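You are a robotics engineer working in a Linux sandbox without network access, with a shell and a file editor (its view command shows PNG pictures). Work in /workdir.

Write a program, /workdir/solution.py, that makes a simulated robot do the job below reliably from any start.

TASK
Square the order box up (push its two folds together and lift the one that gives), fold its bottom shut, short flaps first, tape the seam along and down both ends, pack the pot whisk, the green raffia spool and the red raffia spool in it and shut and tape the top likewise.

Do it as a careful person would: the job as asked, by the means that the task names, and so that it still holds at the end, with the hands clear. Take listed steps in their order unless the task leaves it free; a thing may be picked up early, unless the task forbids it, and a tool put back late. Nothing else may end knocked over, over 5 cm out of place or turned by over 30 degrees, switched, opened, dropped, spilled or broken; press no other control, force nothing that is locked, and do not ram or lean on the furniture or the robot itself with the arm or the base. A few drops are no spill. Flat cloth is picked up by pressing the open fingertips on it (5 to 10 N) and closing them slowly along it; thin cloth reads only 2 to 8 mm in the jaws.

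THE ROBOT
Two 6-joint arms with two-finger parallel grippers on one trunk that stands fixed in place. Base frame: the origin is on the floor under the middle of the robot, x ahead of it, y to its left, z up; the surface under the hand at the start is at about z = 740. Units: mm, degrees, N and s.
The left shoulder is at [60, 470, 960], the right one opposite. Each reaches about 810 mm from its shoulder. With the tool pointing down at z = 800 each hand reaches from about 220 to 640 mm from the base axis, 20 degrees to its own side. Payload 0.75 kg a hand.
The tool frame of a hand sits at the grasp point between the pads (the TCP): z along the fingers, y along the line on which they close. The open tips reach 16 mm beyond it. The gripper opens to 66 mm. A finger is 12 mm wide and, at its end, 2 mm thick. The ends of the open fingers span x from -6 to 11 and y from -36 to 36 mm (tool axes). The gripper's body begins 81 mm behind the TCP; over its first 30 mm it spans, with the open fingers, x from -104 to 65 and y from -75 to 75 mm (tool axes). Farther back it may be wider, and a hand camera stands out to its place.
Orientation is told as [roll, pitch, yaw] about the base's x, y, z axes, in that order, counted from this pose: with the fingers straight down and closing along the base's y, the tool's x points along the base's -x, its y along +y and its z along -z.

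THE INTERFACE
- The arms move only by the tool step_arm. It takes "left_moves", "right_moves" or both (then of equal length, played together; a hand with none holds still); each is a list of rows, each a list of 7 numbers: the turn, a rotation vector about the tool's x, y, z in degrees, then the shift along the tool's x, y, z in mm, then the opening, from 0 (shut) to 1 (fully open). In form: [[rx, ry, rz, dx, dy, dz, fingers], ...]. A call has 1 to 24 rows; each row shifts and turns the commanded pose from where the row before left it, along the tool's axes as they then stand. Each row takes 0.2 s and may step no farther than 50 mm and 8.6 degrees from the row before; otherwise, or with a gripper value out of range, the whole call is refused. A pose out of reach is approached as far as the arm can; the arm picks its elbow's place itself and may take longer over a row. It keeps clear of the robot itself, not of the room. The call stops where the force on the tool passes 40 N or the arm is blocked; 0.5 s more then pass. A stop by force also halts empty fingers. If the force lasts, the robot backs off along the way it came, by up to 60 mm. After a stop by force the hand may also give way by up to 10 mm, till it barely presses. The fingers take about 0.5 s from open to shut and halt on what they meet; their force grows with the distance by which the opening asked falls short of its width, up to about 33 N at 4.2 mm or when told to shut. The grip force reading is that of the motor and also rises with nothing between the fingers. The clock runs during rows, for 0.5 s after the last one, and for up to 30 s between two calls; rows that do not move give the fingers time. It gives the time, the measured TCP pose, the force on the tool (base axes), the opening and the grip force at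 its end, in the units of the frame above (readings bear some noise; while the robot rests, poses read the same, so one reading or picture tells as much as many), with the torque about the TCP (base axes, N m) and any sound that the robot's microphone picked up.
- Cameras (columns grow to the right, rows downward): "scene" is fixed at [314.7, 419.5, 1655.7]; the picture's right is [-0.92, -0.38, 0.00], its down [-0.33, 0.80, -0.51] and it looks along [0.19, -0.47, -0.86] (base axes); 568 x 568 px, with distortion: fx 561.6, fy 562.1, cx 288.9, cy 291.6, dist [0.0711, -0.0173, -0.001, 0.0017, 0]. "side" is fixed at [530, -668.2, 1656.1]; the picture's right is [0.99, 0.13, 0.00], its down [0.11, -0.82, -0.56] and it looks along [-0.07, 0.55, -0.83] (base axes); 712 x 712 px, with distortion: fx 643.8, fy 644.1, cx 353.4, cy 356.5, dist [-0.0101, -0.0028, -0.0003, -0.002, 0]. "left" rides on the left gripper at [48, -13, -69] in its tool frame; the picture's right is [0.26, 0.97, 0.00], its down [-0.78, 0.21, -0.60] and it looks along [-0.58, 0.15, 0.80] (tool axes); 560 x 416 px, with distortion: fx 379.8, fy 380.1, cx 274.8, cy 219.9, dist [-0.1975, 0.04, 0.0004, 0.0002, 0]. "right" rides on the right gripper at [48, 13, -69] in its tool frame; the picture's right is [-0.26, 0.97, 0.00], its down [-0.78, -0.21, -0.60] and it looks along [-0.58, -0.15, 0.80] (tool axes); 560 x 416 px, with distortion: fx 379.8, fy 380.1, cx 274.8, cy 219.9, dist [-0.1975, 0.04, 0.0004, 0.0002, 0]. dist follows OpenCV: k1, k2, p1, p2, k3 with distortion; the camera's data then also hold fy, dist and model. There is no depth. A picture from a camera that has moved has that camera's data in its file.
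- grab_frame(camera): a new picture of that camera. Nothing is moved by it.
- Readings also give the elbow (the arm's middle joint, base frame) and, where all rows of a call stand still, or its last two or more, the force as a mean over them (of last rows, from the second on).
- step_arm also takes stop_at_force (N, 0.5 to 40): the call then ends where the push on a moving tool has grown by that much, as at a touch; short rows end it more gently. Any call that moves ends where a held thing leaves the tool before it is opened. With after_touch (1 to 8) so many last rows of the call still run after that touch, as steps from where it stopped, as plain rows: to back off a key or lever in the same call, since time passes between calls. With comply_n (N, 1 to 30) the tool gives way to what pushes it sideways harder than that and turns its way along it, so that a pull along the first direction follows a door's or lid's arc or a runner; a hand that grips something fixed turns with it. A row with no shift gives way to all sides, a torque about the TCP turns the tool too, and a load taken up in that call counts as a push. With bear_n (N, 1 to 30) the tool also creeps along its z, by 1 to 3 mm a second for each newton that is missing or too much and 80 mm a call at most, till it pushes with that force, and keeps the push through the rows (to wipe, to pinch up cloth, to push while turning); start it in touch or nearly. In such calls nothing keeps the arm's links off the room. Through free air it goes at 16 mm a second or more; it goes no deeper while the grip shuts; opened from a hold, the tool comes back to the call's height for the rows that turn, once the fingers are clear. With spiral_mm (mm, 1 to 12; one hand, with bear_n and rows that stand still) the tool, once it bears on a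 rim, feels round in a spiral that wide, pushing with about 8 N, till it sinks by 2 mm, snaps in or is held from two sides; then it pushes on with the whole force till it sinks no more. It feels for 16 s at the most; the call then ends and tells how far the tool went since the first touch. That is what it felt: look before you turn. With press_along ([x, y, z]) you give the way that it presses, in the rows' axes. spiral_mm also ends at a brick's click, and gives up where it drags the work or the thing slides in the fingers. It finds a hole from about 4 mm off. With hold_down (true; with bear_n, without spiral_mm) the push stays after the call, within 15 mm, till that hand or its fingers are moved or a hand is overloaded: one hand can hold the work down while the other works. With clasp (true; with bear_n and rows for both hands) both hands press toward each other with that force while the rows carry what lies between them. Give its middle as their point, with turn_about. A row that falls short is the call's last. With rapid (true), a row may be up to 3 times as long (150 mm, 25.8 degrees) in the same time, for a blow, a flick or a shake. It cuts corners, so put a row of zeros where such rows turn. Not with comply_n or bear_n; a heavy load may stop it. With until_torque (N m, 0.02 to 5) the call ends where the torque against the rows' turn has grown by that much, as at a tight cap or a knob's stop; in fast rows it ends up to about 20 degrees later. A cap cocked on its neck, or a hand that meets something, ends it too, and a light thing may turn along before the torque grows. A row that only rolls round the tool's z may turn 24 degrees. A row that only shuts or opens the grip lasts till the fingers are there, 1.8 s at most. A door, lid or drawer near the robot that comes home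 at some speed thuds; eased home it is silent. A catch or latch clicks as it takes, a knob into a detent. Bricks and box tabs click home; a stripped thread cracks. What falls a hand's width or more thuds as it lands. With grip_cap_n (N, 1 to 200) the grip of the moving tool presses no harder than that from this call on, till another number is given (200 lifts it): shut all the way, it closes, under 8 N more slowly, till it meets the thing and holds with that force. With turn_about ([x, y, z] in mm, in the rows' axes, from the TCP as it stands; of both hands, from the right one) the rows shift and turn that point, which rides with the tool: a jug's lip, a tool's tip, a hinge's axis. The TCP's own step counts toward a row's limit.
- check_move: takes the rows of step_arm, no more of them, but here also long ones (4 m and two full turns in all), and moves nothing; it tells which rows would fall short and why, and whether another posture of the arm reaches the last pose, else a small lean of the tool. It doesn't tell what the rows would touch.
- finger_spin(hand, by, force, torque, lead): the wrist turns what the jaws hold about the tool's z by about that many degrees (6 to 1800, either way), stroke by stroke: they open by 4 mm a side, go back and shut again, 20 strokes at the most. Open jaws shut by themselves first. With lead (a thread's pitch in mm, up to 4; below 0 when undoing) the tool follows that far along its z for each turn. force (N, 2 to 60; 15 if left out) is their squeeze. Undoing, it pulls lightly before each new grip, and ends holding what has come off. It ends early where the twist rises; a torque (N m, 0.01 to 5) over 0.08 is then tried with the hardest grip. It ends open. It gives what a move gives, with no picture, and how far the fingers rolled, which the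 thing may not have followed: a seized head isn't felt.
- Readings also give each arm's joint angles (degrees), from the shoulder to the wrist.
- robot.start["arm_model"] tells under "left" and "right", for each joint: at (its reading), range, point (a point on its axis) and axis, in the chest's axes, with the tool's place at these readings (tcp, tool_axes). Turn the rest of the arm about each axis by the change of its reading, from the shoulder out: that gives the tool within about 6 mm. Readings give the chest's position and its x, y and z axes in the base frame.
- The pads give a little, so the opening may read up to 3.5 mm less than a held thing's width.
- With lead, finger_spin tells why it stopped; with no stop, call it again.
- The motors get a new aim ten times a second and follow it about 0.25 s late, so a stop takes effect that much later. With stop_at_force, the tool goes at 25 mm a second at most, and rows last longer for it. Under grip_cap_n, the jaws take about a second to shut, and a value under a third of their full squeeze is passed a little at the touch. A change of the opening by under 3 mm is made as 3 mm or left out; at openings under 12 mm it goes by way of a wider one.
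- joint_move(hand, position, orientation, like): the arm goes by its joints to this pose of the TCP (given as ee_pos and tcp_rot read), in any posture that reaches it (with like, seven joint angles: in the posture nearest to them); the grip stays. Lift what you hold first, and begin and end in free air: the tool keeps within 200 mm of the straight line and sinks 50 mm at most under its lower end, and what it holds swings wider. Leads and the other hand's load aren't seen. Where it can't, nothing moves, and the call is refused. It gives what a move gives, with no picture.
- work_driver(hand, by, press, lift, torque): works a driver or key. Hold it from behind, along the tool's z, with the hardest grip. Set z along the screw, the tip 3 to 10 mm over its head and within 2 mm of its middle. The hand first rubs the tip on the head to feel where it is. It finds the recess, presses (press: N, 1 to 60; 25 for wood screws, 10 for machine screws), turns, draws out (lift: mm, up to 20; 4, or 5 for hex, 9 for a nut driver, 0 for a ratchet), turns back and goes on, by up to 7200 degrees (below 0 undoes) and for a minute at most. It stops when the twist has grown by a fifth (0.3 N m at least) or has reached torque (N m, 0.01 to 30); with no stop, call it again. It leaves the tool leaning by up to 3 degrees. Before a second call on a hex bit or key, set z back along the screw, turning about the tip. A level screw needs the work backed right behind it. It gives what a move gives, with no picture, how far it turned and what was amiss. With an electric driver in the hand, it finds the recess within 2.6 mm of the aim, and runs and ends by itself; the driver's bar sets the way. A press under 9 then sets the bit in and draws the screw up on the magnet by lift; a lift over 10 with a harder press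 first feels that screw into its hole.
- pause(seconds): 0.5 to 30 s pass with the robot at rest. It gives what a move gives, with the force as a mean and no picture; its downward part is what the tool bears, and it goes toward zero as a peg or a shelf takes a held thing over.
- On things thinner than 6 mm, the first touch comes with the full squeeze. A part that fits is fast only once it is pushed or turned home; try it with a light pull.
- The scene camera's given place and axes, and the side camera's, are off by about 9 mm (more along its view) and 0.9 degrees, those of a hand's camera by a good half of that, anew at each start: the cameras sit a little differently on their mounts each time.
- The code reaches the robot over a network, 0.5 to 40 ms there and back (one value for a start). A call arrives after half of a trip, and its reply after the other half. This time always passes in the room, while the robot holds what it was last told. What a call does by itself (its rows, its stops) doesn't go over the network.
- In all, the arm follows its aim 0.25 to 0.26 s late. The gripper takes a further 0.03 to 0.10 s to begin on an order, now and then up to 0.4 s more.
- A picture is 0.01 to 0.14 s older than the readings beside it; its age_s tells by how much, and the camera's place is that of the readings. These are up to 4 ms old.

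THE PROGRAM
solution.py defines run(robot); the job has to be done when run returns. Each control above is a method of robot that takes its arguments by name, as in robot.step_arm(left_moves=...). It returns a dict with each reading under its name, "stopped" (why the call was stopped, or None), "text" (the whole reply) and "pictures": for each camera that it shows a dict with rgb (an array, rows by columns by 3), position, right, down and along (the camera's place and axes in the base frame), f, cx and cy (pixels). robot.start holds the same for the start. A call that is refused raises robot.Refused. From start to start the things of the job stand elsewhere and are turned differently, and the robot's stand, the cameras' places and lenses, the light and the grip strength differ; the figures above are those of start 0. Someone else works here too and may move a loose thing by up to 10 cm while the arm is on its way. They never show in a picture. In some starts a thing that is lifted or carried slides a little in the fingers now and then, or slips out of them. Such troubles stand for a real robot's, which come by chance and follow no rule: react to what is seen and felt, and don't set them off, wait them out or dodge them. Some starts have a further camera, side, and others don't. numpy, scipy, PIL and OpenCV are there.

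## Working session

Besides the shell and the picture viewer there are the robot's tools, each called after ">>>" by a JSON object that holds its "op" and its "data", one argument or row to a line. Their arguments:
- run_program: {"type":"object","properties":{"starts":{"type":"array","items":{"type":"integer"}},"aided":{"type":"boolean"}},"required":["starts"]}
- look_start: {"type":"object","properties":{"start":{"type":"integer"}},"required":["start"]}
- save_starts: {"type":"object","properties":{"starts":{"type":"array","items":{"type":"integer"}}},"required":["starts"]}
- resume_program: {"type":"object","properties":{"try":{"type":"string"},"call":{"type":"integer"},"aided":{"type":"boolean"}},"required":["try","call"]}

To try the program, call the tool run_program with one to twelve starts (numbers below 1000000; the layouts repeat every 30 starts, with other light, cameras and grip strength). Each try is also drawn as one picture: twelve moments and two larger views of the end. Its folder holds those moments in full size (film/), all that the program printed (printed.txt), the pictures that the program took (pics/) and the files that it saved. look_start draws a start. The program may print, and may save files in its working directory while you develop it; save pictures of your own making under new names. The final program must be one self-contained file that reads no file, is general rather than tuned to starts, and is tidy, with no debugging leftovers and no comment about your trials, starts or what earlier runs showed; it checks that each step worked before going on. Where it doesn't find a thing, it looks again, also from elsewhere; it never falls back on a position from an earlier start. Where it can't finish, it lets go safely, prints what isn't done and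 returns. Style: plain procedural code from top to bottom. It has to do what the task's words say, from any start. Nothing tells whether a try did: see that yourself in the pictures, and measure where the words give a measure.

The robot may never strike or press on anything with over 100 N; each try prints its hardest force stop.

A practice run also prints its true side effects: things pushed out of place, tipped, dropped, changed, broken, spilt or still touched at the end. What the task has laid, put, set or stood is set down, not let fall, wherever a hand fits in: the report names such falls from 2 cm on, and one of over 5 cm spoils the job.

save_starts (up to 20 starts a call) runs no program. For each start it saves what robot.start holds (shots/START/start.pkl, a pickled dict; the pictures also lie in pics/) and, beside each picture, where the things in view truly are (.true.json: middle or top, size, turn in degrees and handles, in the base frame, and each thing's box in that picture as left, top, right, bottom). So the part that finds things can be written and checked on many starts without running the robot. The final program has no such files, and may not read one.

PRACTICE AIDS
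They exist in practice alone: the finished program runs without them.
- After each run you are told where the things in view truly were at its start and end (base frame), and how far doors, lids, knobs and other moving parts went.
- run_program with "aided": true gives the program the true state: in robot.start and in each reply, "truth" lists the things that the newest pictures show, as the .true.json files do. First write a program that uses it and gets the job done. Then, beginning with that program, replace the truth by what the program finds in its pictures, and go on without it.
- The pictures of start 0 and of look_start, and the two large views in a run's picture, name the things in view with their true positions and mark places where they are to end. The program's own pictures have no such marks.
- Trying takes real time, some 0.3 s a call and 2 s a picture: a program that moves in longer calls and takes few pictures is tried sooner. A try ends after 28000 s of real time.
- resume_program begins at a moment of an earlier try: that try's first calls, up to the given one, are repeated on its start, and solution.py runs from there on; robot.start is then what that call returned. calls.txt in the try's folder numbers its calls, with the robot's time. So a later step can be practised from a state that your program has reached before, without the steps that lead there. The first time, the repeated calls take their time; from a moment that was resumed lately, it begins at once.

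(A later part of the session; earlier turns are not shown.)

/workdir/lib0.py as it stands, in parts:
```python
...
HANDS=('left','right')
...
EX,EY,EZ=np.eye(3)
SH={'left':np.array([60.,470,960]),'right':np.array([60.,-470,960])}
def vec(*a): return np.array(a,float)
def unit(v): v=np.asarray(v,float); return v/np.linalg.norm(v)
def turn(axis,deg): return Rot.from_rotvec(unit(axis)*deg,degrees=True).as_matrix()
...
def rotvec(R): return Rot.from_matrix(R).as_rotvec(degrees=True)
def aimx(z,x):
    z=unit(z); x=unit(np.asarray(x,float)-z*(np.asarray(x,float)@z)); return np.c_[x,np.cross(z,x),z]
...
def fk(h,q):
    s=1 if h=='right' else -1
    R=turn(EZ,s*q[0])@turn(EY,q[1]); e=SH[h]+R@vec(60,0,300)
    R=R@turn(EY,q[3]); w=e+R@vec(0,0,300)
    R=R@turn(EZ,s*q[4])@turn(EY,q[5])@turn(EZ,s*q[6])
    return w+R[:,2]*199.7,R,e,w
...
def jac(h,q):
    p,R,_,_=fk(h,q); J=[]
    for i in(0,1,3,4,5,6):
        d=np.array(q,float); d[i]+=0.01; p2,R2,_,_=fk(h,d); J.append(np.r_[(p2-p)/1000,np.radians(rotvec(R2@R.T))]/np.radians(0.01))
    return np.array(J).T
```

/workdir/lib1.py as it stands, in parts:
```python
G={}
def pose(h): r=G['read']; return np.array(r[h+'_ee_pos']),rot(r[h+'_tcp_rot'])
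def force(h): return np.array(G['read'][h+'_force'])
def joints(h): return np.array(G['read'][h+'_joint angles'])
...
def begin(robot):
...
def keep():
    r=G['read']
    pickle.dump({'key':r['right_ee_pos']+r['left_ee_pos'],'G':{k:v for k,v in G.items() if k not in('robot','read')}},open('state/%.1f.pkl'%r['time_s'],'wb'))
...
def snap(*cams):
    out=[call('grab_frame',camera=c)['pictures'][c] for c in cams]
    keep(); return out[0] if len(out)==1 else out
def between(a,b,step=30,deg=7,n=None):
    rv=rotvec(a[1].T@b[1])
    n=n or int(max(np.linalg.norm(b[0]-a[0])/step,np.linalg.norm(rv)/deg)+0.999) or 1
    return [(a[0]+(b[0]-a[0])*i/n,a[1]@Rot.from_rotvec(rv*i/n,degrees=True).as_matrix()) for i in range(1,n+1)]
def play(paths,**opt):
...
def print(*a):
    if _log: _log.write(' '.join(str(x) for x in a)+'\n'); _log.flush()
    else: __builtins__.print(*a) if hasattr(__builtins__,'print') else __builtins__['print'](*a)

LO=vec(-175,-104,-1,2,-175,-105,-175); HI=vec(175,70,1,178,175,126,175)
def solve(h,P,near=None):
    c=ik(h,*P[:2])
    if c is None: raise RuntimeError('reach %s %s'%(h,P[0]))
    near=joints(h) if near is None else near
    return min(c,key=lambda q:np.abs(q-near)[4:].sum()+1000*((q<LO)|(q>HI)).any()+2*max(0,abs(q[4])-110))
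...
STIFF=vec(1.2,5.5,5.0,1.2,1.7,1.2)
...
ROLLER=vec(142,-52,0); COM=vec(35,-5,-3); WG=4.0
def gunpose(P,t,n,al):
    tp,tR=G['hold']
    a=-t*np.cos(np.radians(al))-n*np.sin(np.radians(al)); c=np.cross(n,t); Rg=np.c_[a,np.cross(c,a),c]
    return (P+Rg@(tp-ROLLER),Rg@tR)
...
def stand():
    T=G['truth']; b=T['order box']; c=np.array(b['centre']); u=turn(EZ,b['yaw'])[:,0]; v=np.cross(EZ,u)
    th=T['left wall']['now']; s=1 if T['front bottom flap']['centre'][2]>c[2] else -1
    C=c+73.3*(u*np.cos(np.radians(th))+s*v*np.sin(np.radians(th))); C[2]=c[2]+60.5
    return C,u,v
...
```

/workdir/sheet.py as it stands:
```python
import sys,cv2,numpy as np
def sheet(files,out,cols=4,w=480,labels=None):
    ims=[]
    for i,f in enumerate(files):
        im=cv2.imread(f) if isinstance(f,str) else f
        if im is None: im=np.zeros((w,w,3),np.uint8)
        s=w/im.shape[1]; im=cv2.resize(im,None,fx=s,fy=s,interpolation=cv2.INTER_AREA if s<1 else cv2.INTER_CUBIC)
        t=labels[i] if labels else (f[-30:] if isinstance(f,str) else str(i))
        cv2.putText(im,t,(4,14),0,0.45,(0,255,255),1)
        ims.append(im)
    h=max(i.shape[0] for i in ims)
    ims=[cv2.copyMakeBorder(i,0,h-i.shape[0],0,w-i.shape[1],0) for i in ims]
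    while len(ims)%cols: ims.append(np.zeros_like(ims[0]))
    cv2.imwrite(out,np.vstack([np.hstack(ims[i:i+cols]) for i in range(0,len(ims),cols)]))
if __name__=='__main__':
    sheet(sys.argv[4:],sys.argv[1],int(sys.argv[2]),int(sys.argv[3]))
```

>>> {"op": "run_program", "data": {
  "starts": [1,8],
  "aided": true
}}

```text
start 1: the program ran to its end; ended at 63 s after 42 calls; force stops 0; side effects: none; picture: runs/022_start1/film.png
truly, at the start (base frame, mm): order box middle [440.0, 24.0, 742.0], turned -73.0 degrees; pot whisk middle [502.0, 256.0, 764.0], turned -90.0 degrees; order box inside top [388.0, 9.0, 818.0], turned -73.0 degrees; green raffia spool middle [316.0, 254.0, 768.0], turned 142.0 degrees; red raffia spool middle [427.0, 340.0, 768.0], turned 110.0 degrees; order box front bottom flap middle [345.0, -4.0, 742.0], turned to 0.0 degrees (shut 90.0, open 0.0); order box left bottom flap middle [331.0, 57.0, 748.0], turned to 0.0 degrees (shut 90.0, open 0.0); order box back bottom flap middle [388.0, -148.0, 751.0], turned to 0.0 degrees (shut 90.0, open 0.0); order box left wall middle [422.0, 84.0, 748.0], turned to 2.0 degrees (shut 90.0, open 0.0); order box right bottom flap middle [410.0, -207.0, 744.0], turned to -0.0 degrees (shut 90.0, open 0.0); order box back wall middle [483.0, -119.0, 751.0], turned to 178.0 degrees (shut 90.0, open 0.0); order box left top flap middle [513.0, 112.0, 748.0], turned to 0.0 degrees (shut 90.0, open 0.0); order box right wall middle [501.0, -179.0, 744.0], turned to 2.0 degrees (shut 90.0, open 0.0); order box front top flap middle [534.0, 53.0, 742.0], turned to 0.0 degrees (shut 90.0, open 0.0); order box back top flap middle [578.0, -91.0, 751.0], turned to 0.0 degrees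 (shut 90.0, open 0.0)
truly, at the end (base frame, mm): order box middle [440.0, 24.0, 742.0], turned -73.0 degrees; pot whisk middle [502.0, 256.0, 764.0], turned -90.0 degrees; order box inside top [388.0, 9.0, 818.0], turned -73.0 degrees; green raffia spool middle [316.0, 254.0, 768.0], turned 142.0 degrees; red raffia spool middle [427.0, 340.0, 768.0], turned 110.0 degrees; order box right bottom flap middle [410.0, -207.0, 744.0], turned to -0.0 degrees (shut 90.0, open 0.0); order box right wall middle [501.0, -179.0, 744.0], turned to 2.0 degrees (shut 90.0, open 0.0); order box back bottom flap middle [388.0, -148.0, 751.0], turned to 0.0 degrees (shut 90.0, open 0.0); order box back wall middle [483.0, -119.0, 751.0], turned to 178.0 degrees (shut 90.0, open 0.0); order box left wall middle [422.0, 84.0, 748.0], turned to 2.0 degrees (shut 90.0, open 0.0); order box left top flap middle [513.0, 112.0, 748.0], turned to 0.0 degrees (shut 90.0, open 0.0); order box right top flap middle [592.0, -152.0, 744.0], turned to -0.0 degrees (shut 90.0, open 0.0); order box back top flap middle [578.0, -91.0, 751.0], turned to 0.0 degrees (shut 90.0, open 0.0); order box left bottom flap middle [331.0, 57.0, 748.0], turned to 0.0 degrees (shut 90.0, open 0.0); red tape gun middle [559.0, -411.0, 769.0], turned -14.0 degrees; order box front top flap middle [534.0, 53.0, 742.0], turned to 0.0 degrees (shut 90.0, open 0.0)
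truly, parts that move: order box front bottom flap turns from 90 (shut) to 0 (open) degrees: 0 at the start, 0 to 0 on the way, 0 at the end; order box left bottom flap turns from 90 (shut) to 0 (open) degrees: 0 at the start, 0 to 0 on the way, 0 at the end; order box back bottom flap turns from 90 (shut) to 0 (open) degrees: 0 at the start, 0 to 0 on the way, 0 at the end; order box left wall turns from 90 (shut) to 0 (open) degrees: 2 at the start, 2 to 2 on the way, 2 at the end; order box right bottom flap turns from 90 (shut) to 0 (open) degrees: -0 at the start, -0 to -0 on the way, -0 at the end; order box back wall turns from 90 (shut) to 0 (open) degrees: 178 at the start, 178 to 178 on the way, 178 at the end; order box left top flap turns from 90 (shut) to 0 (open) degrees: 0 at the start, 0 to 0 on the way, 0 at the end; order box right wall turns from 90 (shut) to 0 (open) degrees: 2 at the start, 2 to 2 on the way, 2 at the end

start 8: the program ran to its end; ended at 63 s after 42 calls; force stops 0; side effects: none; picture: runs/022_start8/film.png
truly, at the start (base frame, mm): order box middle [425.0, -185.0, 742.0], turned -90.0 degrees; pot whisk middle [443.0, 30.0, 764.0], turned -90.0 degrees; order box inside top [370.0, -185.0, 818.0], turned -90.0 degrees; green raffia spool middle [351.0, 214.0, 768.0], turned -40.0 degrees; red raffia spool middle [544.0, 189.0, 768.0], turned 176.0 degrees; order box left bottom flap middle [330.0, -122.0, 748.0], turned to 0.0 degrees (shut 90.0, open 0.0); order box front bottom flap middle [326.0, -185.0, 742.0], turned to 0.0 degrees (shut 90.0, open 0.0); order box left wall middle [425.0, -122.0, 748.0], turned to 2.0 degrees (shut 90.0, open 0.0); order box back bottom flap middle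 [326.0, -335.0, 751.0], turned to 0.0 degrees (shut 90.0, open 0.0); order box left top flap middle [520.0, -122.0, 748.0], turned to 0.0 degrees (shut 90.0, open 0.0); order box back wall middle [425.0, -335.0, 751.0], turned to 178.0 degrees (shut 90.0, open 0.0); order box front top flap middle [524.0, -185.0, 742.0], turned to 0.0 degrees (shut 90.0, open 0.0); order box right bottom flap middle [330.0, -398.0, 744.0], turned to -0.0 degrees (shut 90.0, open 0.0); order box right wall middle [425.0, -398.0, 744.0], turned to 2.0 degrees (shut 90.0, open 0.0); order box back top flap middle [524.0, -335.0, 751.0], turned to 0.0 degrees (shut 90.0, open 0.0)
truly, at the end (base frame, mm): order box middle [425.0, -185.0, 742.0], turned -90.0 degrees; pot whisk middle [443.0, 30.0, 764.0], turned -90.0 degrees; order box inside top [370.0, -185.0, 818.0], turned -90.0 degrees; green raffia spool middle [351.0, 214.0, 768.0], turned -40.0 degrees; red raffia spool middle [544.0, 189.0, 768.0], turned 176.0 degrees; order box back wall middle [425.0, -335.0, 751.0], turned to 178.0 degrees (shut 90.0, open 0.0); order box back top flap middle [524.0, -335.0, 751.0], turned to 0.0 degrees (shut 90.0, open 0.0); order box back bottom flap middle [326.0, -335.0, 751.0], turned to 0.0 degrees (shut 90.0, open 0.0); order box right wall middle [425.0, -398.0, 744.0], turned to 2.0 degrees (shut 90.0, open 0.0); order box front top flap middle [524.0, -185.0, 742.0], turned to 0.0 degrees (shut 90.0, open 0.0); order box front bottom flap middle [326.0, -185.0, 742.0], turned to 0.0 degrees (shut 90.0, open 0.0); order box right top flap middle [520.0, -398.0, 744.0], turned to -0.0 degrees (shut 90.0, open 0.0); order box right bottom flap middle [330.0, -398.0, 744.0],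 turned to -0.0 degrees (shut 90.0, open 0.0); order box left wall middle [425.0, -122.0, 748.0], turned to 2.0 degrees (shut 90.0, open 0.0); order box left top flap middle [520.0, -122.0, 748.0], turned to 0.0 degrees (shut 90.0, open 0.0); order box left bottom flap middle [330.0, -122.0, 748.0], turned to 0.0 degrees (shut 90.0, open 0.0)
truly, parts that move: order box left bottom flap turns from 90 (shut) to 0 (open) degrees: 0 at the start, 0 to 0 on the way, 0 at the end; order box front bottom flap turns from 90 (shut) to 0 (open) degrees: 0 at the start, 0 to 0 on the way, 0 at the end; order box left wall turns from 90 (shut) to 0 (open) degrees: 2 at the start, 2 to 2 on the way, 2 at the end; order box back bottom flap turns from 90 (shut) to 0 (open) degrees: 0 at the start, 0 to 0 on the way, 0 at the end; order box left top flap turns from 90 (shut) to 0 (open) degrees: 0 at the start, 0 to 0 on the way, 0 at the end; order box back wall turns from 90 (shut) to 0 (open) degrees: 178 at the start, 178 to 178 on the way, 178 at the end; order box front top flap turns from 90 (shut) to 0 (open) degrees: 0 at the start, 0 to 0 on the way, 0 at the end; order box right bottom flap turns from 90 (shut) to 0 (open) degrees: -0 at the start, -0 to -0 on the way, -0 at the end
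```

```bash
cd /workdir && cat > t1.py <<'E'
exec(open('lib0.py').read())
import glob
np.set_printoptions(precision=2)
W,H=300,200; img=np.full((H*4,W*6,3),255,np.uint8); row=0
for f in sorted(glob.glob('runs/022*/D.pkl')):
    D=pickle.load(open(f,'rb'))
    for h in HANDS:
        d=[x for x in D if x[0]==h]; q0=np.array([x[1] for x in d]); qc=np.array([x[2] for x in d]); qm=np.array([x[3] for x in d])
        r=np.array([np.hypot(*(fk(h,q)[3]-SH[h])[:2]) for q in qm])/1000
        r2=np.array([np.hypot(*(fk(h,q)[3]-SH[h])[:2])-((fk(h,q)[2]-SH[h])[:2]@unit((fk(h,q)[3]-SH[h])[:2])) for q in qm])/1000
        out=[]
        for c,j in enumerate((0,1,3,4,5,6)):
            e=qc[:,j]-qm[:,j]; s=np.sign(qm[:,j]-q0[:,j]); ok=np.abs(qm[:,j]-q0[:,j])>0.3
            A=np.c_[s,np.ones(len(s))][ok]; x=np.linalg.lstsq(A,e[ok],rcond=None)[0]; out.append('d%.2f b%.2f s%.2f'%(*x,np.std(A@x-e[ok])))
            for k in range(len(e)):
                cv2.circle(img,(c*W+int((r[k]-0.1)/0.55*W),row*H+int(H/2-e[k]*50)),3,(0,0,255) if s[k]>0 else (255,0,0),-1 if abs(qm[k,j]-q0[k,j])>6 else 1)
            for g in(-1,0,1): cv2.line(img,(c*W,row*H+H//2+g*50),(c*W+W-10,row*H+H//2+g*50),(150,150,150))
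        print(f[5:16],h[0],' | '.join(out)); row+=1
cv2.imwrite('v/a.png',cv2.resize(img,None,fx=0.8,fy=0.8,interpolation=cv2.INTER_AREA))
E
python3 t1.py
```

```text
022_start1/ l d0.08 b-0.04 s0.16 | d0.56 b-0.36 s0.25 | d0.43 b0.20 s0.27 | d0.32 b0.01 s0.29 | d0.23 b-0.28 s0.19 | d0.24 b0.06 s0.24
022_start1/ r d0.09 b0.16 s0.19 | d0.52 b-0.09 s0.29 | d0.43 b-0.26 s0.23 | d0.20 b-0.79 s0.34 | d0.23 b0.01 s0.19 | d0.13 b0.41 s0.32
022_start8/ l d0.08 b0.12 s0.17 | d0.57 b-0.04 s0.33 | d0.33 b-0.11 s0.34 | d0.04 b-0.29 s0.37 | d0.22 b0.09 s0.22 | d0.21 b0.28 s0.35
022_start8/ r d0.06 b0.20 s0.12 | d0.50 b-0.22 s0.20 | d0.43 b0.07 s0.14 | d0.16 b-0.38 s0.32 | d0.29 b-0.13 s0.17 | d0.14 b0.35 s0.27
```

View /workdir/v/a.png

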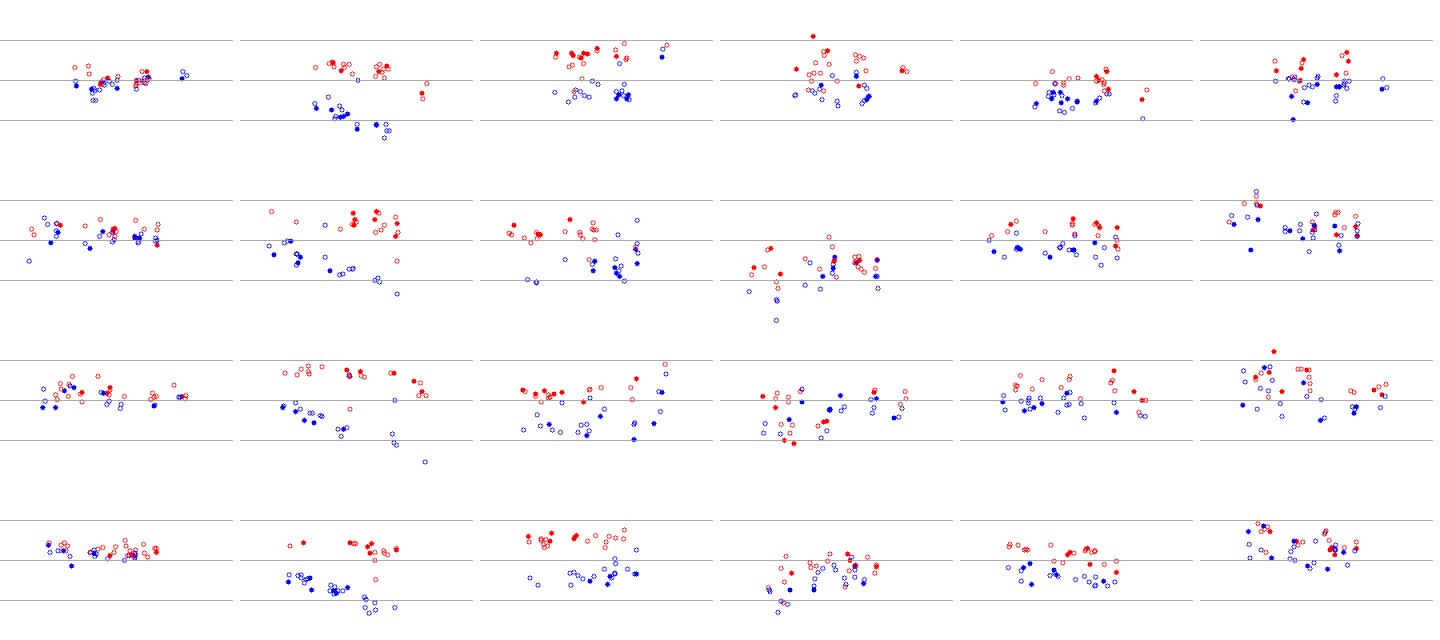

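```bash
cd /workdir && cat > lib2.py <<'E'
ACTIVE=[0,1,3,4,5,6]
def W(p,R,F=(0,0,0),arm=(0,0,16),g=None,extra=()):
    w=np.zeros(6)
    for f,a in((F,arm),*extra): w+=np.r_[f,np.cross(R@np.asarray(a,float)/1000,f)]
    return (np.asarray(p,float),R,w,g)
def T(p,R,F=(0,0,0),g=None,at=(0,0,16)):
    return W(np.asarray(p,float)-R@np.asarray(at,float),R,F,at,g)
def sync(hs=HANDS):
    G.setdefault('aim',{}); G.setdefault('slip',{})
    for h in hs: G['aim'][h]=(solve(h,G['cmd'][h]),np.zeros(6)); G['slip'][h]=np.zeros(7)
def want(h): return fk(h,G['aim'][h][0])[:2]
def line(h,q,w,goal,n):
    a=fk(h,q)[:2]; out=[]
    for i,P in enumerate(between(a,goal,n=n)):
        q=solve(h,P,q); out.append((q,w+(goal[2]-w)*(i+1)/n,goal[3]))
    return out
def curve(h,q,w,goal,n):
    q1=solve(h,goal,q); return [(q+(q1-q)*(i+1)/n,w+(goal[2]-w)*(i+1)/n,goal[3]) for i in range(n)]
def offset(h,q,w,slip):
    r=np.hypot(*(fk(h,q)[3]-SH[h])[:2])/1000
    d=vec(.08,.3+.62*r,0,.43,.18,.23,.16)*slip; d[1]+=.35-1.3*r
    d[ACTIVE]+=jac(h,q).T@w/STIFF
    return fk(h,q+d)[:2]
def move(left=None,right=None,step=25,deg=6,joint=False,**opt):
    if 'aim' not in G: sync()
    goals={h:(g if isinstance(g,list) else [g]) for h,g in(('left',left),('right',right)) if g is not None}
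    state={h:G['aim'][h] for h in goals}; plan={h:[] for h in goals}; slip={h:G['slip'][h].copy() for h in goals}; sent={h:G['cmd'][h] for h in goals}
    for k in range(max(len(g) for g in goals.values())):
        seg={h:g[min(k,len(g)-1)] for h,g in goals.items()}
        n=max(len(between(fk(h,state[h][0]),seg[h],step,deg)) for h in goals)
        while True:
            part={}; ok=True; z={}
            for h in goals:
                part[h]=[]; z[h]=slip[h].copy(); q0=state[h][0]; P0=sent[h]
                for q,w,g in(curve if joint else line)(h,*state[h],seg[h],n):
                    z[h]=np.clip(z[h]+(q-q0)/0.25,-1,1); P=offset(h,q,w,z[h])
                    ok&=np.linalg.norm(P[0]-P0[0])<min(48,step*1.3+14) and np.linalg.norm(rotvec(P[1].T@P0[1]))<8.4
                    if (q<LO).any() or (q>HI).any(): print('LIMIT',h,np.round(q))
                    part[h].append((P,g,q,w,z[h])); q0,P0=q,P
            if ok: break
            n+=1+n//5
            if n>300: raise RuntimeError('no path')
        for h in goals: plan[h]+=part[h]; P,g,q,w,zz=part[h][-1]; state[h]=(q,w); slip[h]=zz; sent[h]=P
    for h in goals: G['aim'][h]=state[h]; G['slip'][h]=slip[h]
    ok=play({h:[(P[0],P[1]) if g is None else (P[0],P[1],g) for P,g,*_ in plan[h]] for h in goals},**opt)
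    if not ok: sync(goals if 'as was asked' in G['read']['text'] else HANDS); keep()
    return ok
def fingers(**g): return play({h:[(*G['cmd'][h],v)] for h,v in g.items()},**({}))
def err(tag='',*hs):
    print('#%d'%G['n'],tag,' | '.join('%s e%s F%s'%(h[0],np.round(pose(h)[0]-want(h)[0]).astype(int),np.round(force(h)).astype(int)) for h in hs or HANDS))
def flaps(tag=''):
    T_=G['truth']; b=T_['order box']; f=lambda n:'%d'%T_[n]['now'] if n in T_ else '?'
    C=stand()[0]
    print('   ',tag,'C',np.round(C).astype(int),'yaw',b['yaw'],'tilt',b['tilt'],'th',f('left wall'),'bot',*[f(n+' bottom flap') for n in('left','right','front','back')],'top',*[f(n+' top flap') for n in('left','right','front','back')])
E
sed -i 's/cat lib0.py lib1.py/cat lib0.py lib1.py lib2.py/' mk
cat > e1.py <<'E'
def run(robot):
    begin(robot); snap('side'); C,u,v=stand(); flaps()
    S={'left':-1,'right':1}
    R={h:aimx(-EZ-S[h]*u*0.15+v*0.12,-v) for h in HANDS}
    def P(s,z,F=(0,0)): return {h:T(C+S[h]*u*(136-s)+EZ*(z-3.5)+v*14,R[h],-S[h]*u*F[0]+EZ*F[1]) for h in HANDS}
    move(**P(-25,58)); err(); 
    def arc(th,r,F):
        s,c=np.sin(np.radians(th)),np.cos(np.radians(th)); return P(r*s-3*c,r*c+3*s,(F*c,-F*s))
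    for th,r,F in((0,58,2),(25,58,5),(50,58,5),(75,55,5),(100,50,6),(125,46,7),(140,43,8),(150,43,10),(155,43,14)):
        move(**arc(th,r,F),step=8); snap('side'); err('%d'%th); flaps()
    move(**P(38,-25),step=8); move(**P(38,40),step=15); snap('side','left'); err(); flaps('free')
E
./mk e1.py; sed -n '112,121p' runs/021_start10/calls.txt; ls runs/021_start10/state | head -12 | tr '\n' ' '
```

```text
112 151.2 s grab_frame
113 152.2 s step_arm
114 153.2 s step_arm
115 154.1 s step_arm
116 155.1 s step_arm
117 156.0 s step_arm
118 156.0 s grab_frame
119 157.4 s step_arm
120 157.4 s grab_frame
121 158.8 s step_arm
148.0.pkl 150.3.pkl 151.2.pkl 152.2.pkl 153.2.pkl 154.1.pkl 155.1.pkl 156.0.pkl 157.4.pkl 158.8.pkl 160.1.pkl 161.6.pkl 
```

>>> {"op": "resume_program", "data": {
  "try": "021_start10",
  "call": 118,
  "aided": true
}}

```text
start 10: the program ran to its end; ended at 171 s after 24 calls; force stops 0; side effects: order whisk on the floor; picture: runs/023_start10/film.png
truly, at the start (base frame, mm): order box middle [475.0, -135.0, 742.0], turned -90.0 degrees; pot whisk middle [382.0, 158.0, 764.0], turned 151.0 degrees; order box inside top [420.0, -135.0, 818.0], turned -90.0 degrees; green raffia spool middle [630.0, 189.0, 768.0], turned -151.0 degrees; red raffia spool middle [559.0, 273.0, 768.0], turned -26.0 degrees; order box left bottom flap middle [380.0, -72.0, 748.0], turned to 0.0 degrees (shut 90.0, open 0.0); order box front bottom flap middle [376.0, -135.0, 742.0], turned to 0.0 degrees (shut 90.0, open 0.0); order box left wall middle [475.0, -72.0, 748.0], turned to 2.0 degrees (shut 90.0, open 0.0); order box back bottom flap middle [376.0, -285.0, 751.0], turned to 0.0 degrees (shut 90.0, open 0.0); order box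 back wall middle [475.0, -285.0, 751.0], turned to 178.0 degrees (shut 90.0, open 0.0); order box left top flap middle [570.0, -72.0, 748.0], turned to 0.0 degrees (shut 90.0, open 0.0); order box front top flap middle [574.0, -135.0, 742.0], turned to 0.0 degrees (shut 90.0, open 0.0); order box right bottom flap middle [380.0, -348.0, 744.0], turned to -0.0 degrees (shut 90.0, open 0.0); order box right wall middle [475.0, -348.0, 744.0], turned to 2.0 degrees (shut 90.0, open 0.0); order box back top flap middle [574.0, -285.0, 751.0], turned to 0.0 degrees (shut 90.0, open 0.0); order box right top flap middle [570.0, -348.0, 744.0], turned to -0.0 degrees (shut 90.0, open 0.0)
truly, at the end (base frame, mm): order box middle [332.0, -118.0, 876.0], turned -60.0 degrees; order box inside top [398.0, -80.0, 931.0], turned -60.0 degrees; green raffia spool middle [630.0, 189.0, 768.0], turned -151.0 degrees; red raffia spool middle [559.0, 273.0, 768.0], turned -26.0 degrees; order box right bottom flap middle [452.0, -170.0, 938.0], turned to 82.8 degrees (shut 90.0, open 0.0); order box left bottom flap middle [348.0, 5.0, 938.0], turned to 82.3 degrees (shut 90.0, open 0.0); order box back bottom flap middle [469.0, -47.0, 975.0], turned to -1.4 degrees (shut 90.0, open 0.0); order box right wall middle [469.0, -204.0, 876.0], turned to 87.4 degrees (shut 90.0, open 0.0); order box left wall middle [331.0, 38.0, 876.0], turned to 87.4 degrees (shut 90.0, open 0.0); order box front bottom flap middle [331.0, -118.0, 975.0], turned to -1.5 degrees (shut 90.0, open 0.0); order box back wall middle [468.0, -47.0, 876.0], turned to 92.6 degrees (shut 90.0, open 0.0); order box right top flap middle [469.0, -204.0, 782.0], turned to -0.6 degrees (shut 90.0, open 0.0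); order box left top flap middle [331.0, 39.0, 782.0], turned to -0.5 degrees (shut 90.0, open 0.0); order box back top flap middle [468.0, -48.0, 778.0], turned to 1.0 degrees (shut 90.0, open 0.0); order box front top flap middle [332.0, -118.0, 778.0], turned to 0.0 degrees (shut 90.0, open 0.0); red tape gun middle [499.0, -551.0, 769.0], turned 10.0 degrees
truly, parts that move: order box left bottom flap turns from 90 (shut) to 0 (open) degrees: 0 at the start, -0.1 to 149.4 on the way, 82.3 at the end; order box front bottom flap turns from 90 (shut) to 0 (open) degrees: 0 at the start, -1.5 to 0 on the way, -1.5 at the end; order box left wall turns from 90 (shut) to 0 (open) degrees: 2 at the start, 2 to 88.1 on the way, 87.4 at the end; order box back bottom flap turns from 90 (shut) to 0 (open) degrees: 0 at the start, -1.8 to 0.3 on the way, -1.4 at the end; order box back wall turns from 90 (shut) to 0 (open) degrees: 178 at the start, 91.9 to 178 on the way, 92.6 at the end; order box left top flap turns from 90 (shut) to 0 (open) degrees: 0 at the start, -0.5 to 0 on the way, -0.5 at the end; order box front top flap turns from 90 (shut) to 0 (open) degrees: 0 at the start, -1.1 to 0.7 on the way, 0 at the end; order box right bottom flap turns from 90 (shut) to 0 (open) degrees: -0 at the start, -1.2 to 147.7 on the way, 82.8 at the end
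```

```bash
cd /workdir && ./L 170
```

```text
/workdir/runs/023_start10/
resumed 021_start10/state/156.0.pkl 0.3 156.0
     C [397 -80 936] yaw -60.0 tilt 90 th 85 bot 0 -1 -1 0 top 0 0 -1 1
#122  l e[0 0 2] F[-7 11 -5] | r e[ 1 -1 -7] F[16  8  2]
#124 0 l e[-1  0  2] F[-8 14 -5] | r e[ 0 -1 -7] F[10  3  0]
     C [396 -79 936] yaw -60.0 tilt 90 th 84 bot 7 6 -1 0 top 0 0 0 1
#126 25 l e[-2 -1  0] F[-11  17   0] | r e[ 3 -6 -7] F[11  1  3]
     C [394 -77 936] yaw -60.0 tilt 90 th 85 bot 31 23 -1 0 top 0 0 0 1
#128 50 l e[-3 -1 -1] F[-11  19  -4] | r e[ 4 -7 -6] F[ 0 -6  3]
     C [394 -78 936] yaw -60.0 tilt 90 th 85 bot 54 50 -1 -1 top 0 0 0 0
#130 75 l e[-2 -2  2] F[-2  3  6] | r e[ 3 -6 -4] F[ 3 -1 10]
     C [394 -79 936] yaw -61.0 tilt 90 th 87 bot 74 77 -1 -1 top 0 0 0 0
#132 100 l e[-3  0 -7] F[ 12 -20   4] | r e[ 0 -4 -7] F[2 1 7]
     C [393 -78 936] yaw -61.0 tilt 90 th 87 bot 106 108 -1 -1 top 0 0 0 0
#134 125 l e[-3  1 -7] F[ 11 -18   2] | r e[ 0 -6 -9] F[0 3 7]
     C [393 -78 936] yaw -61.0 tilt 90 th 87 bot 128 137 -1 -1 top 0 0 0 0
#136 140 l e[-4  3 -7] F[ 10 -18   2] | r e[ 0 -4 -8] F[ 4 11 10]
     C [394 -80 938] yaw -61.0 tilt 90 th 87 bot 145 147 -1 -1 top 0 0 0 1
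#138 150 l e[-3  2 -6] F[ 14 -25  -1] | r e[-3  3 -3] F[ 0 14 15]
     C [393 -77 936] yaw -60.0 tilt 90 th 87 bot 149 146 -1 -1 top 0 0 0 1
#140 155 l e[-2  0 -4] F[ 19 -33   1] | r e[-5  6 -1] F[-7 17 14]
     C [393 -77 936] yaw -60.0 tilt 90 th 87 bot 149 146 -1 -1 top 0 0 0 1
#144  l e[-2 -2 -2] F[ 1 -1 -6] | r e[-2  1 -7] F[ 2  2 -6]
    free C [397 -84 936] yaw -60.0 tilt 90 th 87 bot 82 82 -1 -1 top 0 0 0 1
```

```bash
cd /workdir && cp e1.py s_short.py && cat > e1.py <<'E'
def run(robot):
    begin(robot); snap('side'); C,u,v=stand(); flaps()
    RL=aimx(-EZ+u*0.65,-u); d=unit(v-0.4*u); RR=aimx(-EZ+d*0.8,-d)
    sc=lambda th:(np.sin(np.radians(th)),np.cos(np.radians(th)))
    def L(th,F,r=58,out=0):
        s,c=sc(th); y=73-r*s+3*c+out; z=r*c+3*s
        if y>33: return W(C-u*55+v*(y-33)+EZ*z-RL[:,2]*16,RL,F*(-v*c-EZ*s),RL.T@(v*33)+vec(0,0,16),1)
        return T(C-u*55+EZ*z,RL,-2*F*s*EZ,y/33)
    def R(th,F,r=58,out=0):
        s,c=sc(th); return T(C-u*35-v*(73-r*s+3*c+out)+EZ*(r*c+3*s),RR,F*(v*c-EZ*s))
    up=lambda P,z:(P[0]+EZ*z,*P[1:])
    move(left=W(want('left')[0]+EZ*65-u*20,want('left')[1]),right=W(want('right')[0]+EZ*65,want('right')[1]))
    move(left=up(L(0,0,out=15),40),right=up(R(0,0,out=25),40)); snap('side'); err(); flaps()
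    move(left=L(0,0,out=15),right=R(0,0,out=25)); snap('side'); err(); flaps()
    for a,b,F in((0,0,3),(15,25,7),(35,50,8),(52,68,8),(65,75,8)):
        move(left=L(a,F),right=R(b,F),step=8); snap('side'); err('%d %d'%(a,b)); flaps()
    move(right=[R(60,0,out=20),up(R(60,0,out=90),40)]); snap('side'); err(); flaps()
    for a,F in((80,8),(90,8),(90,11)):
        move(left=L(a,F),step=6); snap('side'); err('%d'%a); flaps()
    snap('left')
E
./mk e1.py; tail -2 runs/023_start10/calls.txt
```

```text
141 170.5 s grab_frame
142 170.6 s grab_frame
```

>>> {"op": "resume_program", "data": {
  "try": "023_start10",
  "call": 142,
  "aided": true
}}

```text
start 10: the program ran to its end; ended at 188 s after 25 calls; force stops 0; side effects: order whisk on the floor; order box back bottom is still touched; picture: runs/024_start10/film.png
truly, at the start (base frame, mm): order box middle [475.0, -135.0, 742.0], turned -90.0 degrees; pot whisk middle [382.0, 158.0, 764.0], turned 151.0 degrees; order box inside top [420.0, -135.0, 818.0], turned -90.0 degrees; green raffia spool middle [630.0, 189.0, 768.0], turned -151.0 degrees; red raffia spool middle [559.0, 273.0, 768.0], turned -26.0 degrees; order box left bottom flap middle [380.0, -72.0, 748.0], turned to 0.0 degrees (shut 90.0, open 0.0); order box front bottom flap middle [376.0, -135.0, 742.0], turned to 0.0 degrees (shut 90.0, open 0.0); order box left wall middle [475.0, -72.0, 748.0], turned to 2.0 degrees (shut 90.0, open 0.0); order box back bottom flap middle [376.0, -285.0, 751.0], turned to 0.0 degrees (shut 90.0, open 0.0); order box back wall middle [475.0, -285.0, 751.0], turned to 178.0 degrees (shut 90.0, open 0.0); order box left top flap middle [570.0, -72.0, 748.0], turned to 0.0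 degrees (shut 90.0, open 0.0); order box front top flap middle [574.0, -135.0, 742.0], turned to 0.0 degrees (shut 90.0, open 0.0); order box right bottom flap middle [380.0, -348.0, 744.0], turned to -0.0 degrees (shut 90.0, open 0.0); order box right wall middle [475.0, -348.0, 744.0], turned to 2.0 degrees (shut 90.0, open 0.0); order box back top flap middle [574.0, -285.0, 751.0], turned to 0.0 degrees (shut 90.0, open 0.0); order box right top flap middle [570.0, -348.0, 744.0], turned to -0.0 degrees (shut 90.0, open 0.0)
truly, at the end (base frame, mm): order box middle [354.0, -140.0, 875.0], turned -47.0 degrees; order box inside top [410.0, -88.0, 931.0], turned -47.0 degrees; green raffia spool middle [630.0, 189.0, 768.0], turned -151.0 degrees; red raffia spool middle [559.0, 273.0, 768.0], turned -26.0 degrees; order box left bottom flap middle [342.0, -13.0, 933.0], turned to 90.0 degrees (shut 90.0, open 0.0); order box back bottom flap middle [438.0, -61.0, 937.0], turned to 90.3 degrees (shut 90.0, open 0.0); order box front bottom flap middle [370.0, -125.0, 967.0], turned to 36.1 degrees (shut 90.0, open 0.0); order box left wall middle [316.0, 15.0, 876.0], turned to 90.4 degrees (shut 90.0, open 0.0); order box back wall middle [466.0, -35.0, 876.0], turned to 89.6 degrees (shut 90.0, open 0.0); order box right bottom flap middle [478.0, -162.0, 933.0], turned to 90.0 degrees (shut 90.0, open 0.0); order box left top flap middle [316.0, 16.0, 781.0], turned to -0.5 degrees (shut 90.0, open 0.0); order box back top flap middle [468.0, -34.0, 778.0], turned to -2.6 degrees (shut 90.0, open 0.0); order box front top flap middle [359.0, -135.0, 777.0], turned to 9.4 degrees (shut 90.0, open 0.0); order box right wall middle [504.0, -190.0, 876.0],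 turned to 90.4 degrees (shut 90.0, open 0.0); order box right top flap middle [505.0, -190.0, 781.0], turned to -0.6 degrees (shut 90.0, open 0.0)
truly, parts that move: order box left bottom flap turns from 90 (shut) to 0 (open) degrees: 0 at the start, -0.1 to 149.4 on the way, 90 at the end; order box front bottom flap turns from 90 (shut) to 0 (open) degrees: 0 at the start, -1.5 to 71.1 on the way, 36.1 at the end; order box left wall turns from 90 (shut) to 0 (open) degrees: 2 at the start, 2 to 90.9 on the way, 90.4 at the end; order box back bottom flap turns from 90 (shut) to 0 (open) degrees: 0 at the start, -1.8 to 90.3 on the way, 90.3 at the end; order box back wall turns from 90 (shut) to 0 (open) degrees: 178 at the start, 89.1 to 178 on the way, 89.6 at the end; order box left top flap turns from 90 (shut) to 0 (open) degrees: 0 at the start, -0.5 to 0 on the way, -0.5 at the end; order box front top flap turns from 90 (shut) to 0 (open) degrees: 0 at the start, -5.1 to 9.9 on the way, 9.4 at the end; order box right bottom flap turns from 90 (shut) to 0 (open) degrees: -0 at the start, -1.2 to 147.7 on the way, 90 at the end
```

```bash
cd /workdir && ./L 170; python3 sheet.py v/a.png 4 400 $(ls runs/024*/pics/*side.png | tail -10 | sed -n '1p;3p;4p;5p;6p;7p;10p') $(ls runs/024*/pics/*left.png | tail -1)
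```

```text
/workdir/runs/024_start10/
resumed 023_start10/state/170.5.pkl 0.3 170.6
     C [397 -84 936] yaw -60.0 tilt 90 th 87 bot 82 82 -1 -1 top 0 0 0 1
#148  l e[-1  1  0] F[-10  11  -4] | r e[ 1 -1 -5] F[5 9 3]
     C [397 -84 936] yaw -60.0 tilt 90 th 87 bot 82 82 -1 -1 top 0 0 0 1
#150  l e[-1  1  1] F[ 2 -2  5] | r e[ 0 -2 -5] F[0 1 5]
     C [397 -84 936] yaw -60.0 tilt 90 th 87 bot 82 82 -1 -1 top 0 0 0 1
#152 0 0 l e[ 0 -1  0] F[ 12 -12   4] | r e[ 0  0 -5] F[-7 -8 -2]
     C [399 -89 936] yaw -56.0 tilt 90 th 87 bot 82 82 3 3 top 0 0 0 0
#154 15 25 l e[11  9 -1] F[18 -8  4] | r e[-2 -2 -7] F[-13 -12   1]
     C [418 -85 936] yaw -50.0 tilt 90 th 89 bot 82 82 15 14 top 0 0 0 1
#156 35 50 l e[28 20  2] F[19 -2  5] | r e[-6  0  1] F[-18 -20  14]
     C [426 -77 936] yaw -49.0 tilt 90 th 89 bot 83 83 26 24 top 0 0 -5 7
#158 52 68 l e[27 21  3] F[ 8  0 15] | r e[-5  3  1] F[-12 -10  14]
     C [422 -80 936] yaw -49.0 tilt 90 th 90 bot 87 87 57 39 top 0 0 0 2
#160 65 75 l e[25 20 -3] F[ 9  1 17] | r e[-6  4  0] F[-8 -5 14]
     C [421 -80 936] yaw -49.0 tilt 90 th 90 bot 88 88 71 64 top 0 0 0 1
#162  l e[15 12 -4] F[ 2  3 14] | r e[ 1 -1 -6] F[ 5  8 -1]
     C [411 -87 936] yaw -48.0 tilt 90 th 90 bot 88 88 70 64 top 0 0 9 -3
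#164 80 l e[11 10 -7] F[ 6 -4 14] | r e[ 1 -1 -7] F[ 5  7 -1]
     C [408 -88 936] yaw -47.0 tilt 90 th 90 bot 90 90 36 90 top 0 0 8 -1
#166 90 l e[11 10  3] F[ 5  0 25] | r e[ 1 -1 -7] F[ 5  7 -2]
     C [407 -90 936] yaw -47.0 tilt 90 th 90 bot 90 90 36 90 top 0 0 9 -2
#168 90 l e[11  9  3] F[ 5 -1 27] | r e[ 1 -1 -7] F[6 7 0]
     C [407 -90 936] yaw -47.0 tilt 90 th 90 bot 90 90 36 90 top 0 0 9 -2
```

View /workdir/v/a.png

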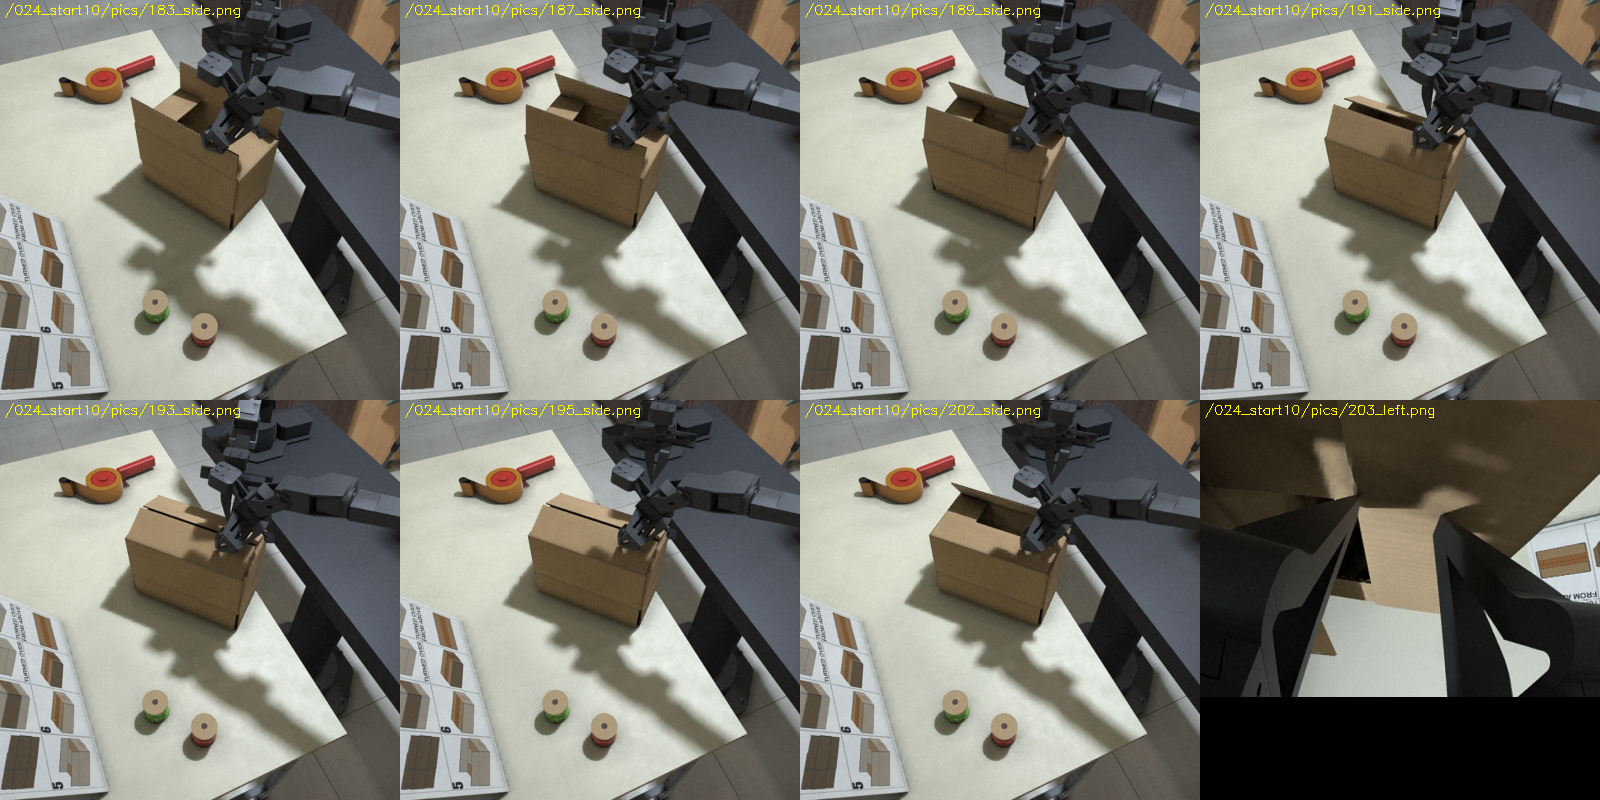

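```bash
cd /workdir && cp e1.py s_long.py && cat > t1.py <<'E'
exec(open('lib0.py').read()); exec(open('lib1.py').read())
def hold(phi,opp):
    s,c=np.sin(np.radians(phi)),np.cos(np.radians(phi))
    return vec(-57,-17,0),aimx((s,0,-c),vec(c,0,s)*(1 if opp else -1))
def keys(C,psi):
    t=turn(EZ,psi)[:,0]
    K=[(C-t*148-EZ*50,EZ,-t,25),(C-t*148,EZ,-t,40),(C-t*137+EZ*11,t,EZ,90),(C+EZ*11,t,EZ,55),(C+t*137+EZ*11,t,EZ,55),(C+t*148,-EZ,t,130),(C+t*148-EZ*55,-EZ,t,120),(C+t*148-EZ*55,-EZ,t,90)]
    return K
if __name__=='__main__':
  for psi in(120,150):
    for phi in(0,35):
        G['hold']=hold(phi,True); q=vec(0,0,0,90,0,30,0); print(psi,phi)
        for k in keys(vec(400,-84,936),psi):
            P=gunpose(*k)
            try: q=solve('right',P,q); print('  ',np.round(P[0]),np.round(q[[0,1,3,4,5,6]]),np.round(fk('right',q)[3]))
            except RuntimeError: print('  ',np.round(P[0]),'out')
E
python3 t1.py
```

```text
120 0
   [ 532. -312. 1052.] [ 11.   5. 128. -27. -46.  45.] [ 359. -412. 1052.]
   [ 551. -346. 1066.] [  4.   5. 124. -38. -45.  68.] [ 378. -446. 1066.]
   [ 486. -233. 1146.] [ 28.  -9. 122.  -4. -24.   4.] [ 313. -333. 1146.]
   [ 357.  -10. 1130.] [ 71.   9. 104.  66. -46. -92.] [ 184. -110. 1130.]
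   [ 289.  109. 1130.] [  83.   27.   76.   80.  -55. -108.] [ 116.    9. 1130.]
   [ 261.  157. 1091.] [  87.   39.   64.   82.  -58. -125.] [  88.   57. 1091.]
   [ 249.  178. 1011.] [  88.   49.   60.   78.  -60. -127.] [  76.   78. 1011.]
   [227. 217. 916.] [  91.   69.   39.   80.  -62. -159.] [ 54. 117. 916.]
120 35
   [ 532. -312. 1052.] [  5.   3. 107.  64.  39. -53.] [ 414. -436. 1155.]
   [ 551. -346. 1066.] [ -3.   8. 100.  71.  53. -49.] [ 447. -492. 1154.]
   [ 486. -233. 1146.] [29. -7. 98.  2. 34. -2.] [ 344. -315. 1261.]
   [ 357.  -10. 1130.] [ 74.  19.  72. -60.  69.  38.] [ 183.  -35. 1224.]
   [ 289.  109. 1130.] out
   [ 261.  157. 1091.] out
   [ 249.  178. 1011.] out
   [227. 217. 916.] out
150 0
   [ 628. -216. 1052.] [ 10.  31.  85. 110.  55. -98.] [ 529. -389. 1052.]
   [ 662. -235. 1066.] [  7.  36.  74. 104.  56. -74.] [ 562. -408. 1066.]
   [ 549. -170. 1146.] [  18.   13.   96.  109.   45. -116.] [ 449. -343. 1146.]
   [ 326.  -41. 1130.] [ 57.  -4. 121.  -7. -27. -29.] [ 226. -214. 1130.]
   [ 207.   27. 1130.] [ 82.  -0. 116.  42. -33. -72.] [ 107. -146. 1130.]
   [ 159.   55. 1091.] [ 90.   7. 115.  48. -43. -89.] [  59. -118. 1091.]
   [ 138.   67. 1011.] [ 93.  19. 116.  43. -54. -89.] [  38. -106. 1011.]
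   [ 99.  89. 916.] [  99.   36.  110.   44.  -65. -113.] [ -0. -83. 916.]
150 35
   [ 628. -216. 1052.] [  9.  39.  51.  57.  71. -48.] [ 589. -382. 1155.]
   [ 662. -235. 1066.] out
   [ 549. -170. 1146.] [ 21.  16.  69.  39.  54. -50.] [ 467. -312. 1261.]
   [ 326.  -41. 1130.] [ 68.  -3. 100. -50.  35.  19.] [ 187. -150. 1224.]
   [ 207.   27. 1130.] [ 89.   6.  90. -59.  53.  34.] [  69.  -82. 1224.]
   [ 159.   55. 1091.] [ 98.  16.  87. -72.  63.  39.] [   2.  -43. 1164.]
   [ 138.   67. 1011.] [101.  26.  90. -82.  67.  48.] [ -30.  -25. 1068.]
   [ 99.  89. 916.] [107.  49.  81. -95.  84.  41.] [-82.   5. 916.]
```

```bash
cd /workdir && cat > s_flaps.py <<'E'
sc=lambda th:(np.sin(np.radians(th)),np.cos(np.radians(th)))
up=lambda P,z:(P[0]+EZ*z,*P[1:])
def shorts(C,u,v):
    S={'left':-1,'right':1}
    def P(s,z,F=(0,0),lean=0.15): return {h:T(C+S[h]*u*(136-s)+EZ*(z-3.5)+v*14,aimx(-EZ-S[h]*u*lean+v*0.12,-v),-S[h]*u*F[0]+EZ*F[1]) for h in HANDS}
    def arc(th,r,F,lean=0.15):
        s,c=sc(th); return P(r*s-3*c,r*c+3*s,(F*c,-F*s),lean)
    K=[P(-25,58)]+[arc(*a) for a in((0,58,2),(25,58,5),(50,58,4),(75,55,4),(100,50,4),(125,46,5,0.1),(145,43,6,0),(162,43,12,-0.08))]
    move(**{h:[k[h] for k in K] for h in HANDS},step=10); snap('side'); err('over'); flaps()
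    K=[P(38,-25,lean=0),P(38,40)]; move(**{h:[k[h] for k in K] for h in HANDS},step=15); snap('side'); flaps('free')
def longs(C,u,v):
    RL=aimx(-EZ+u*0.65,-u); d=unit(v-0.4*u); RR=aimx(-EZ+d*0.9,-d)
    def L(th,F,r=58,out=0):
        s,c=sc(th); y=73-r*s+3*c+out; z=r*c+3*s
        if y>33: return W(C-u*55+v*(y-33)+EZ*z-RL[:,2]*16,RL,F*(-v*c-EZ*s),RL.T@(v*33)+vec(0,0,16),1)
        return T(C-u*55+EZ*(40*c/s+2),RL,-2*F*s*EZ,1)
    def R(th,F,r=58,out=0):
        s,c=sc(th); return T(C-u*52-v*(73-r*s+3*c+out)+EZ*(r*c+3*s),RR,F*(v*c-EZ*s))
    move(left=W(want('left')[0]+EZ*65-u*20,want('left')[1]),right=W(want('right')[0]+EZ*65,want('right')[1]))
    move(left=[up(L(0,0,out=15),40),L(0,0,out=15)],right=[up(R(0,0,out=25),40),R(0,0,out=25)])
    for a,b,F in((0,0,3),(15,25,8),(35,50,8),(52,68,7),(65,75,7)):
        move(left=L(a,F),right=R(b,F),step=8); snap('side'); err('%d %d'%(a,b)); flaps()
    move(right=[R(60,0,out=20),up(R(60,0,out=90),40)])
    move(left=L(90,9),step=6); snap('side'); err('held'); flaps()
def gunW(Rg,ref,P,F=(0,0,0),wg=WG,g=None):
    tp,tR=G['hold']
    return W(P+Rg@(tp-ref),Rg@tR,F,tR.T@(ROLLER-tp),g,[(EZ*wg,tR.T@(COM-tp))])
def gunat(P,psi,al,F=(0,0,0)):
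    return gunW(turn(EZ,psi+180)@turn(EY,al)@turn(EX,90),ROLLER,P,F)
def hold2(tag=''):
    g=G['truth']['red tape gun']; c=np.array(g['centre']); h=np.array(g['handles'][0]); p,R0=pose('right')
    def res(x):
        R=Rot.from_rotvec(x).as_matrix()
        return np.r_[(c+R@vec(-93.4,-17,0)-h),(np.degrees(np.arccos(R[2,2]))-g['tilt']),0.1*(R[:,1]+R0[:,1])*57,((np.degrees(np.arctan2(R[1,0],R[0,0]))-g['yaw']+180)%360-180)*np.hypot(R[0,0],R[1,0])]
    Rg=Rot.from_rotvec(least_squares(res,Rot.from_matrix(R0@np.diag([1.,-1,-1])@turn(EY,30)).as_rotvec()).x).as_matrix()
    print('#%d'%G['n'],tag,'roller',np.round(c+Rg@ROLLER),'a',np.round(Rg[:,0]*100),'c',np.round(Rg[:,2]*100),'rel',np.round(rotvec(np.diag([1.,-1,-1])@R0.T@Rg)),'F',np.round(force('right')),'q',np.round(joints('right')[ACTIVE]).astype(int))
    return Rg.T@(p-c),Rg.T@R0
def takegun():
    g=G['truth']['red tape gun']; a=turn(EZ,g['yaw'])[:,0]; p=np.array(g['handles'][0])+a*36; R=aimx(-EZ,a)
    move(right=W(p+EZ*230-a*100,aimx(-EZ,-a),g=1),joint=True)
    move(right=W(p+EZ*120,R),joint=True); move(right=W(p-EZ*2,R),step=15); err('gun','right'); fingers(right=0)
    move(right=W(p+EZ*170,R,EZ*4,g=0),step=12); snap('side'); G['hold']=hold2('lift')
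E
cat > e1.py <<'E'
def run(robot):
    begin(robot); snap('side'); shorts(*stand()); longs(*stand()); takegun()
E
./mk s_flaps.py e1.py
```

```text
(no output)
```

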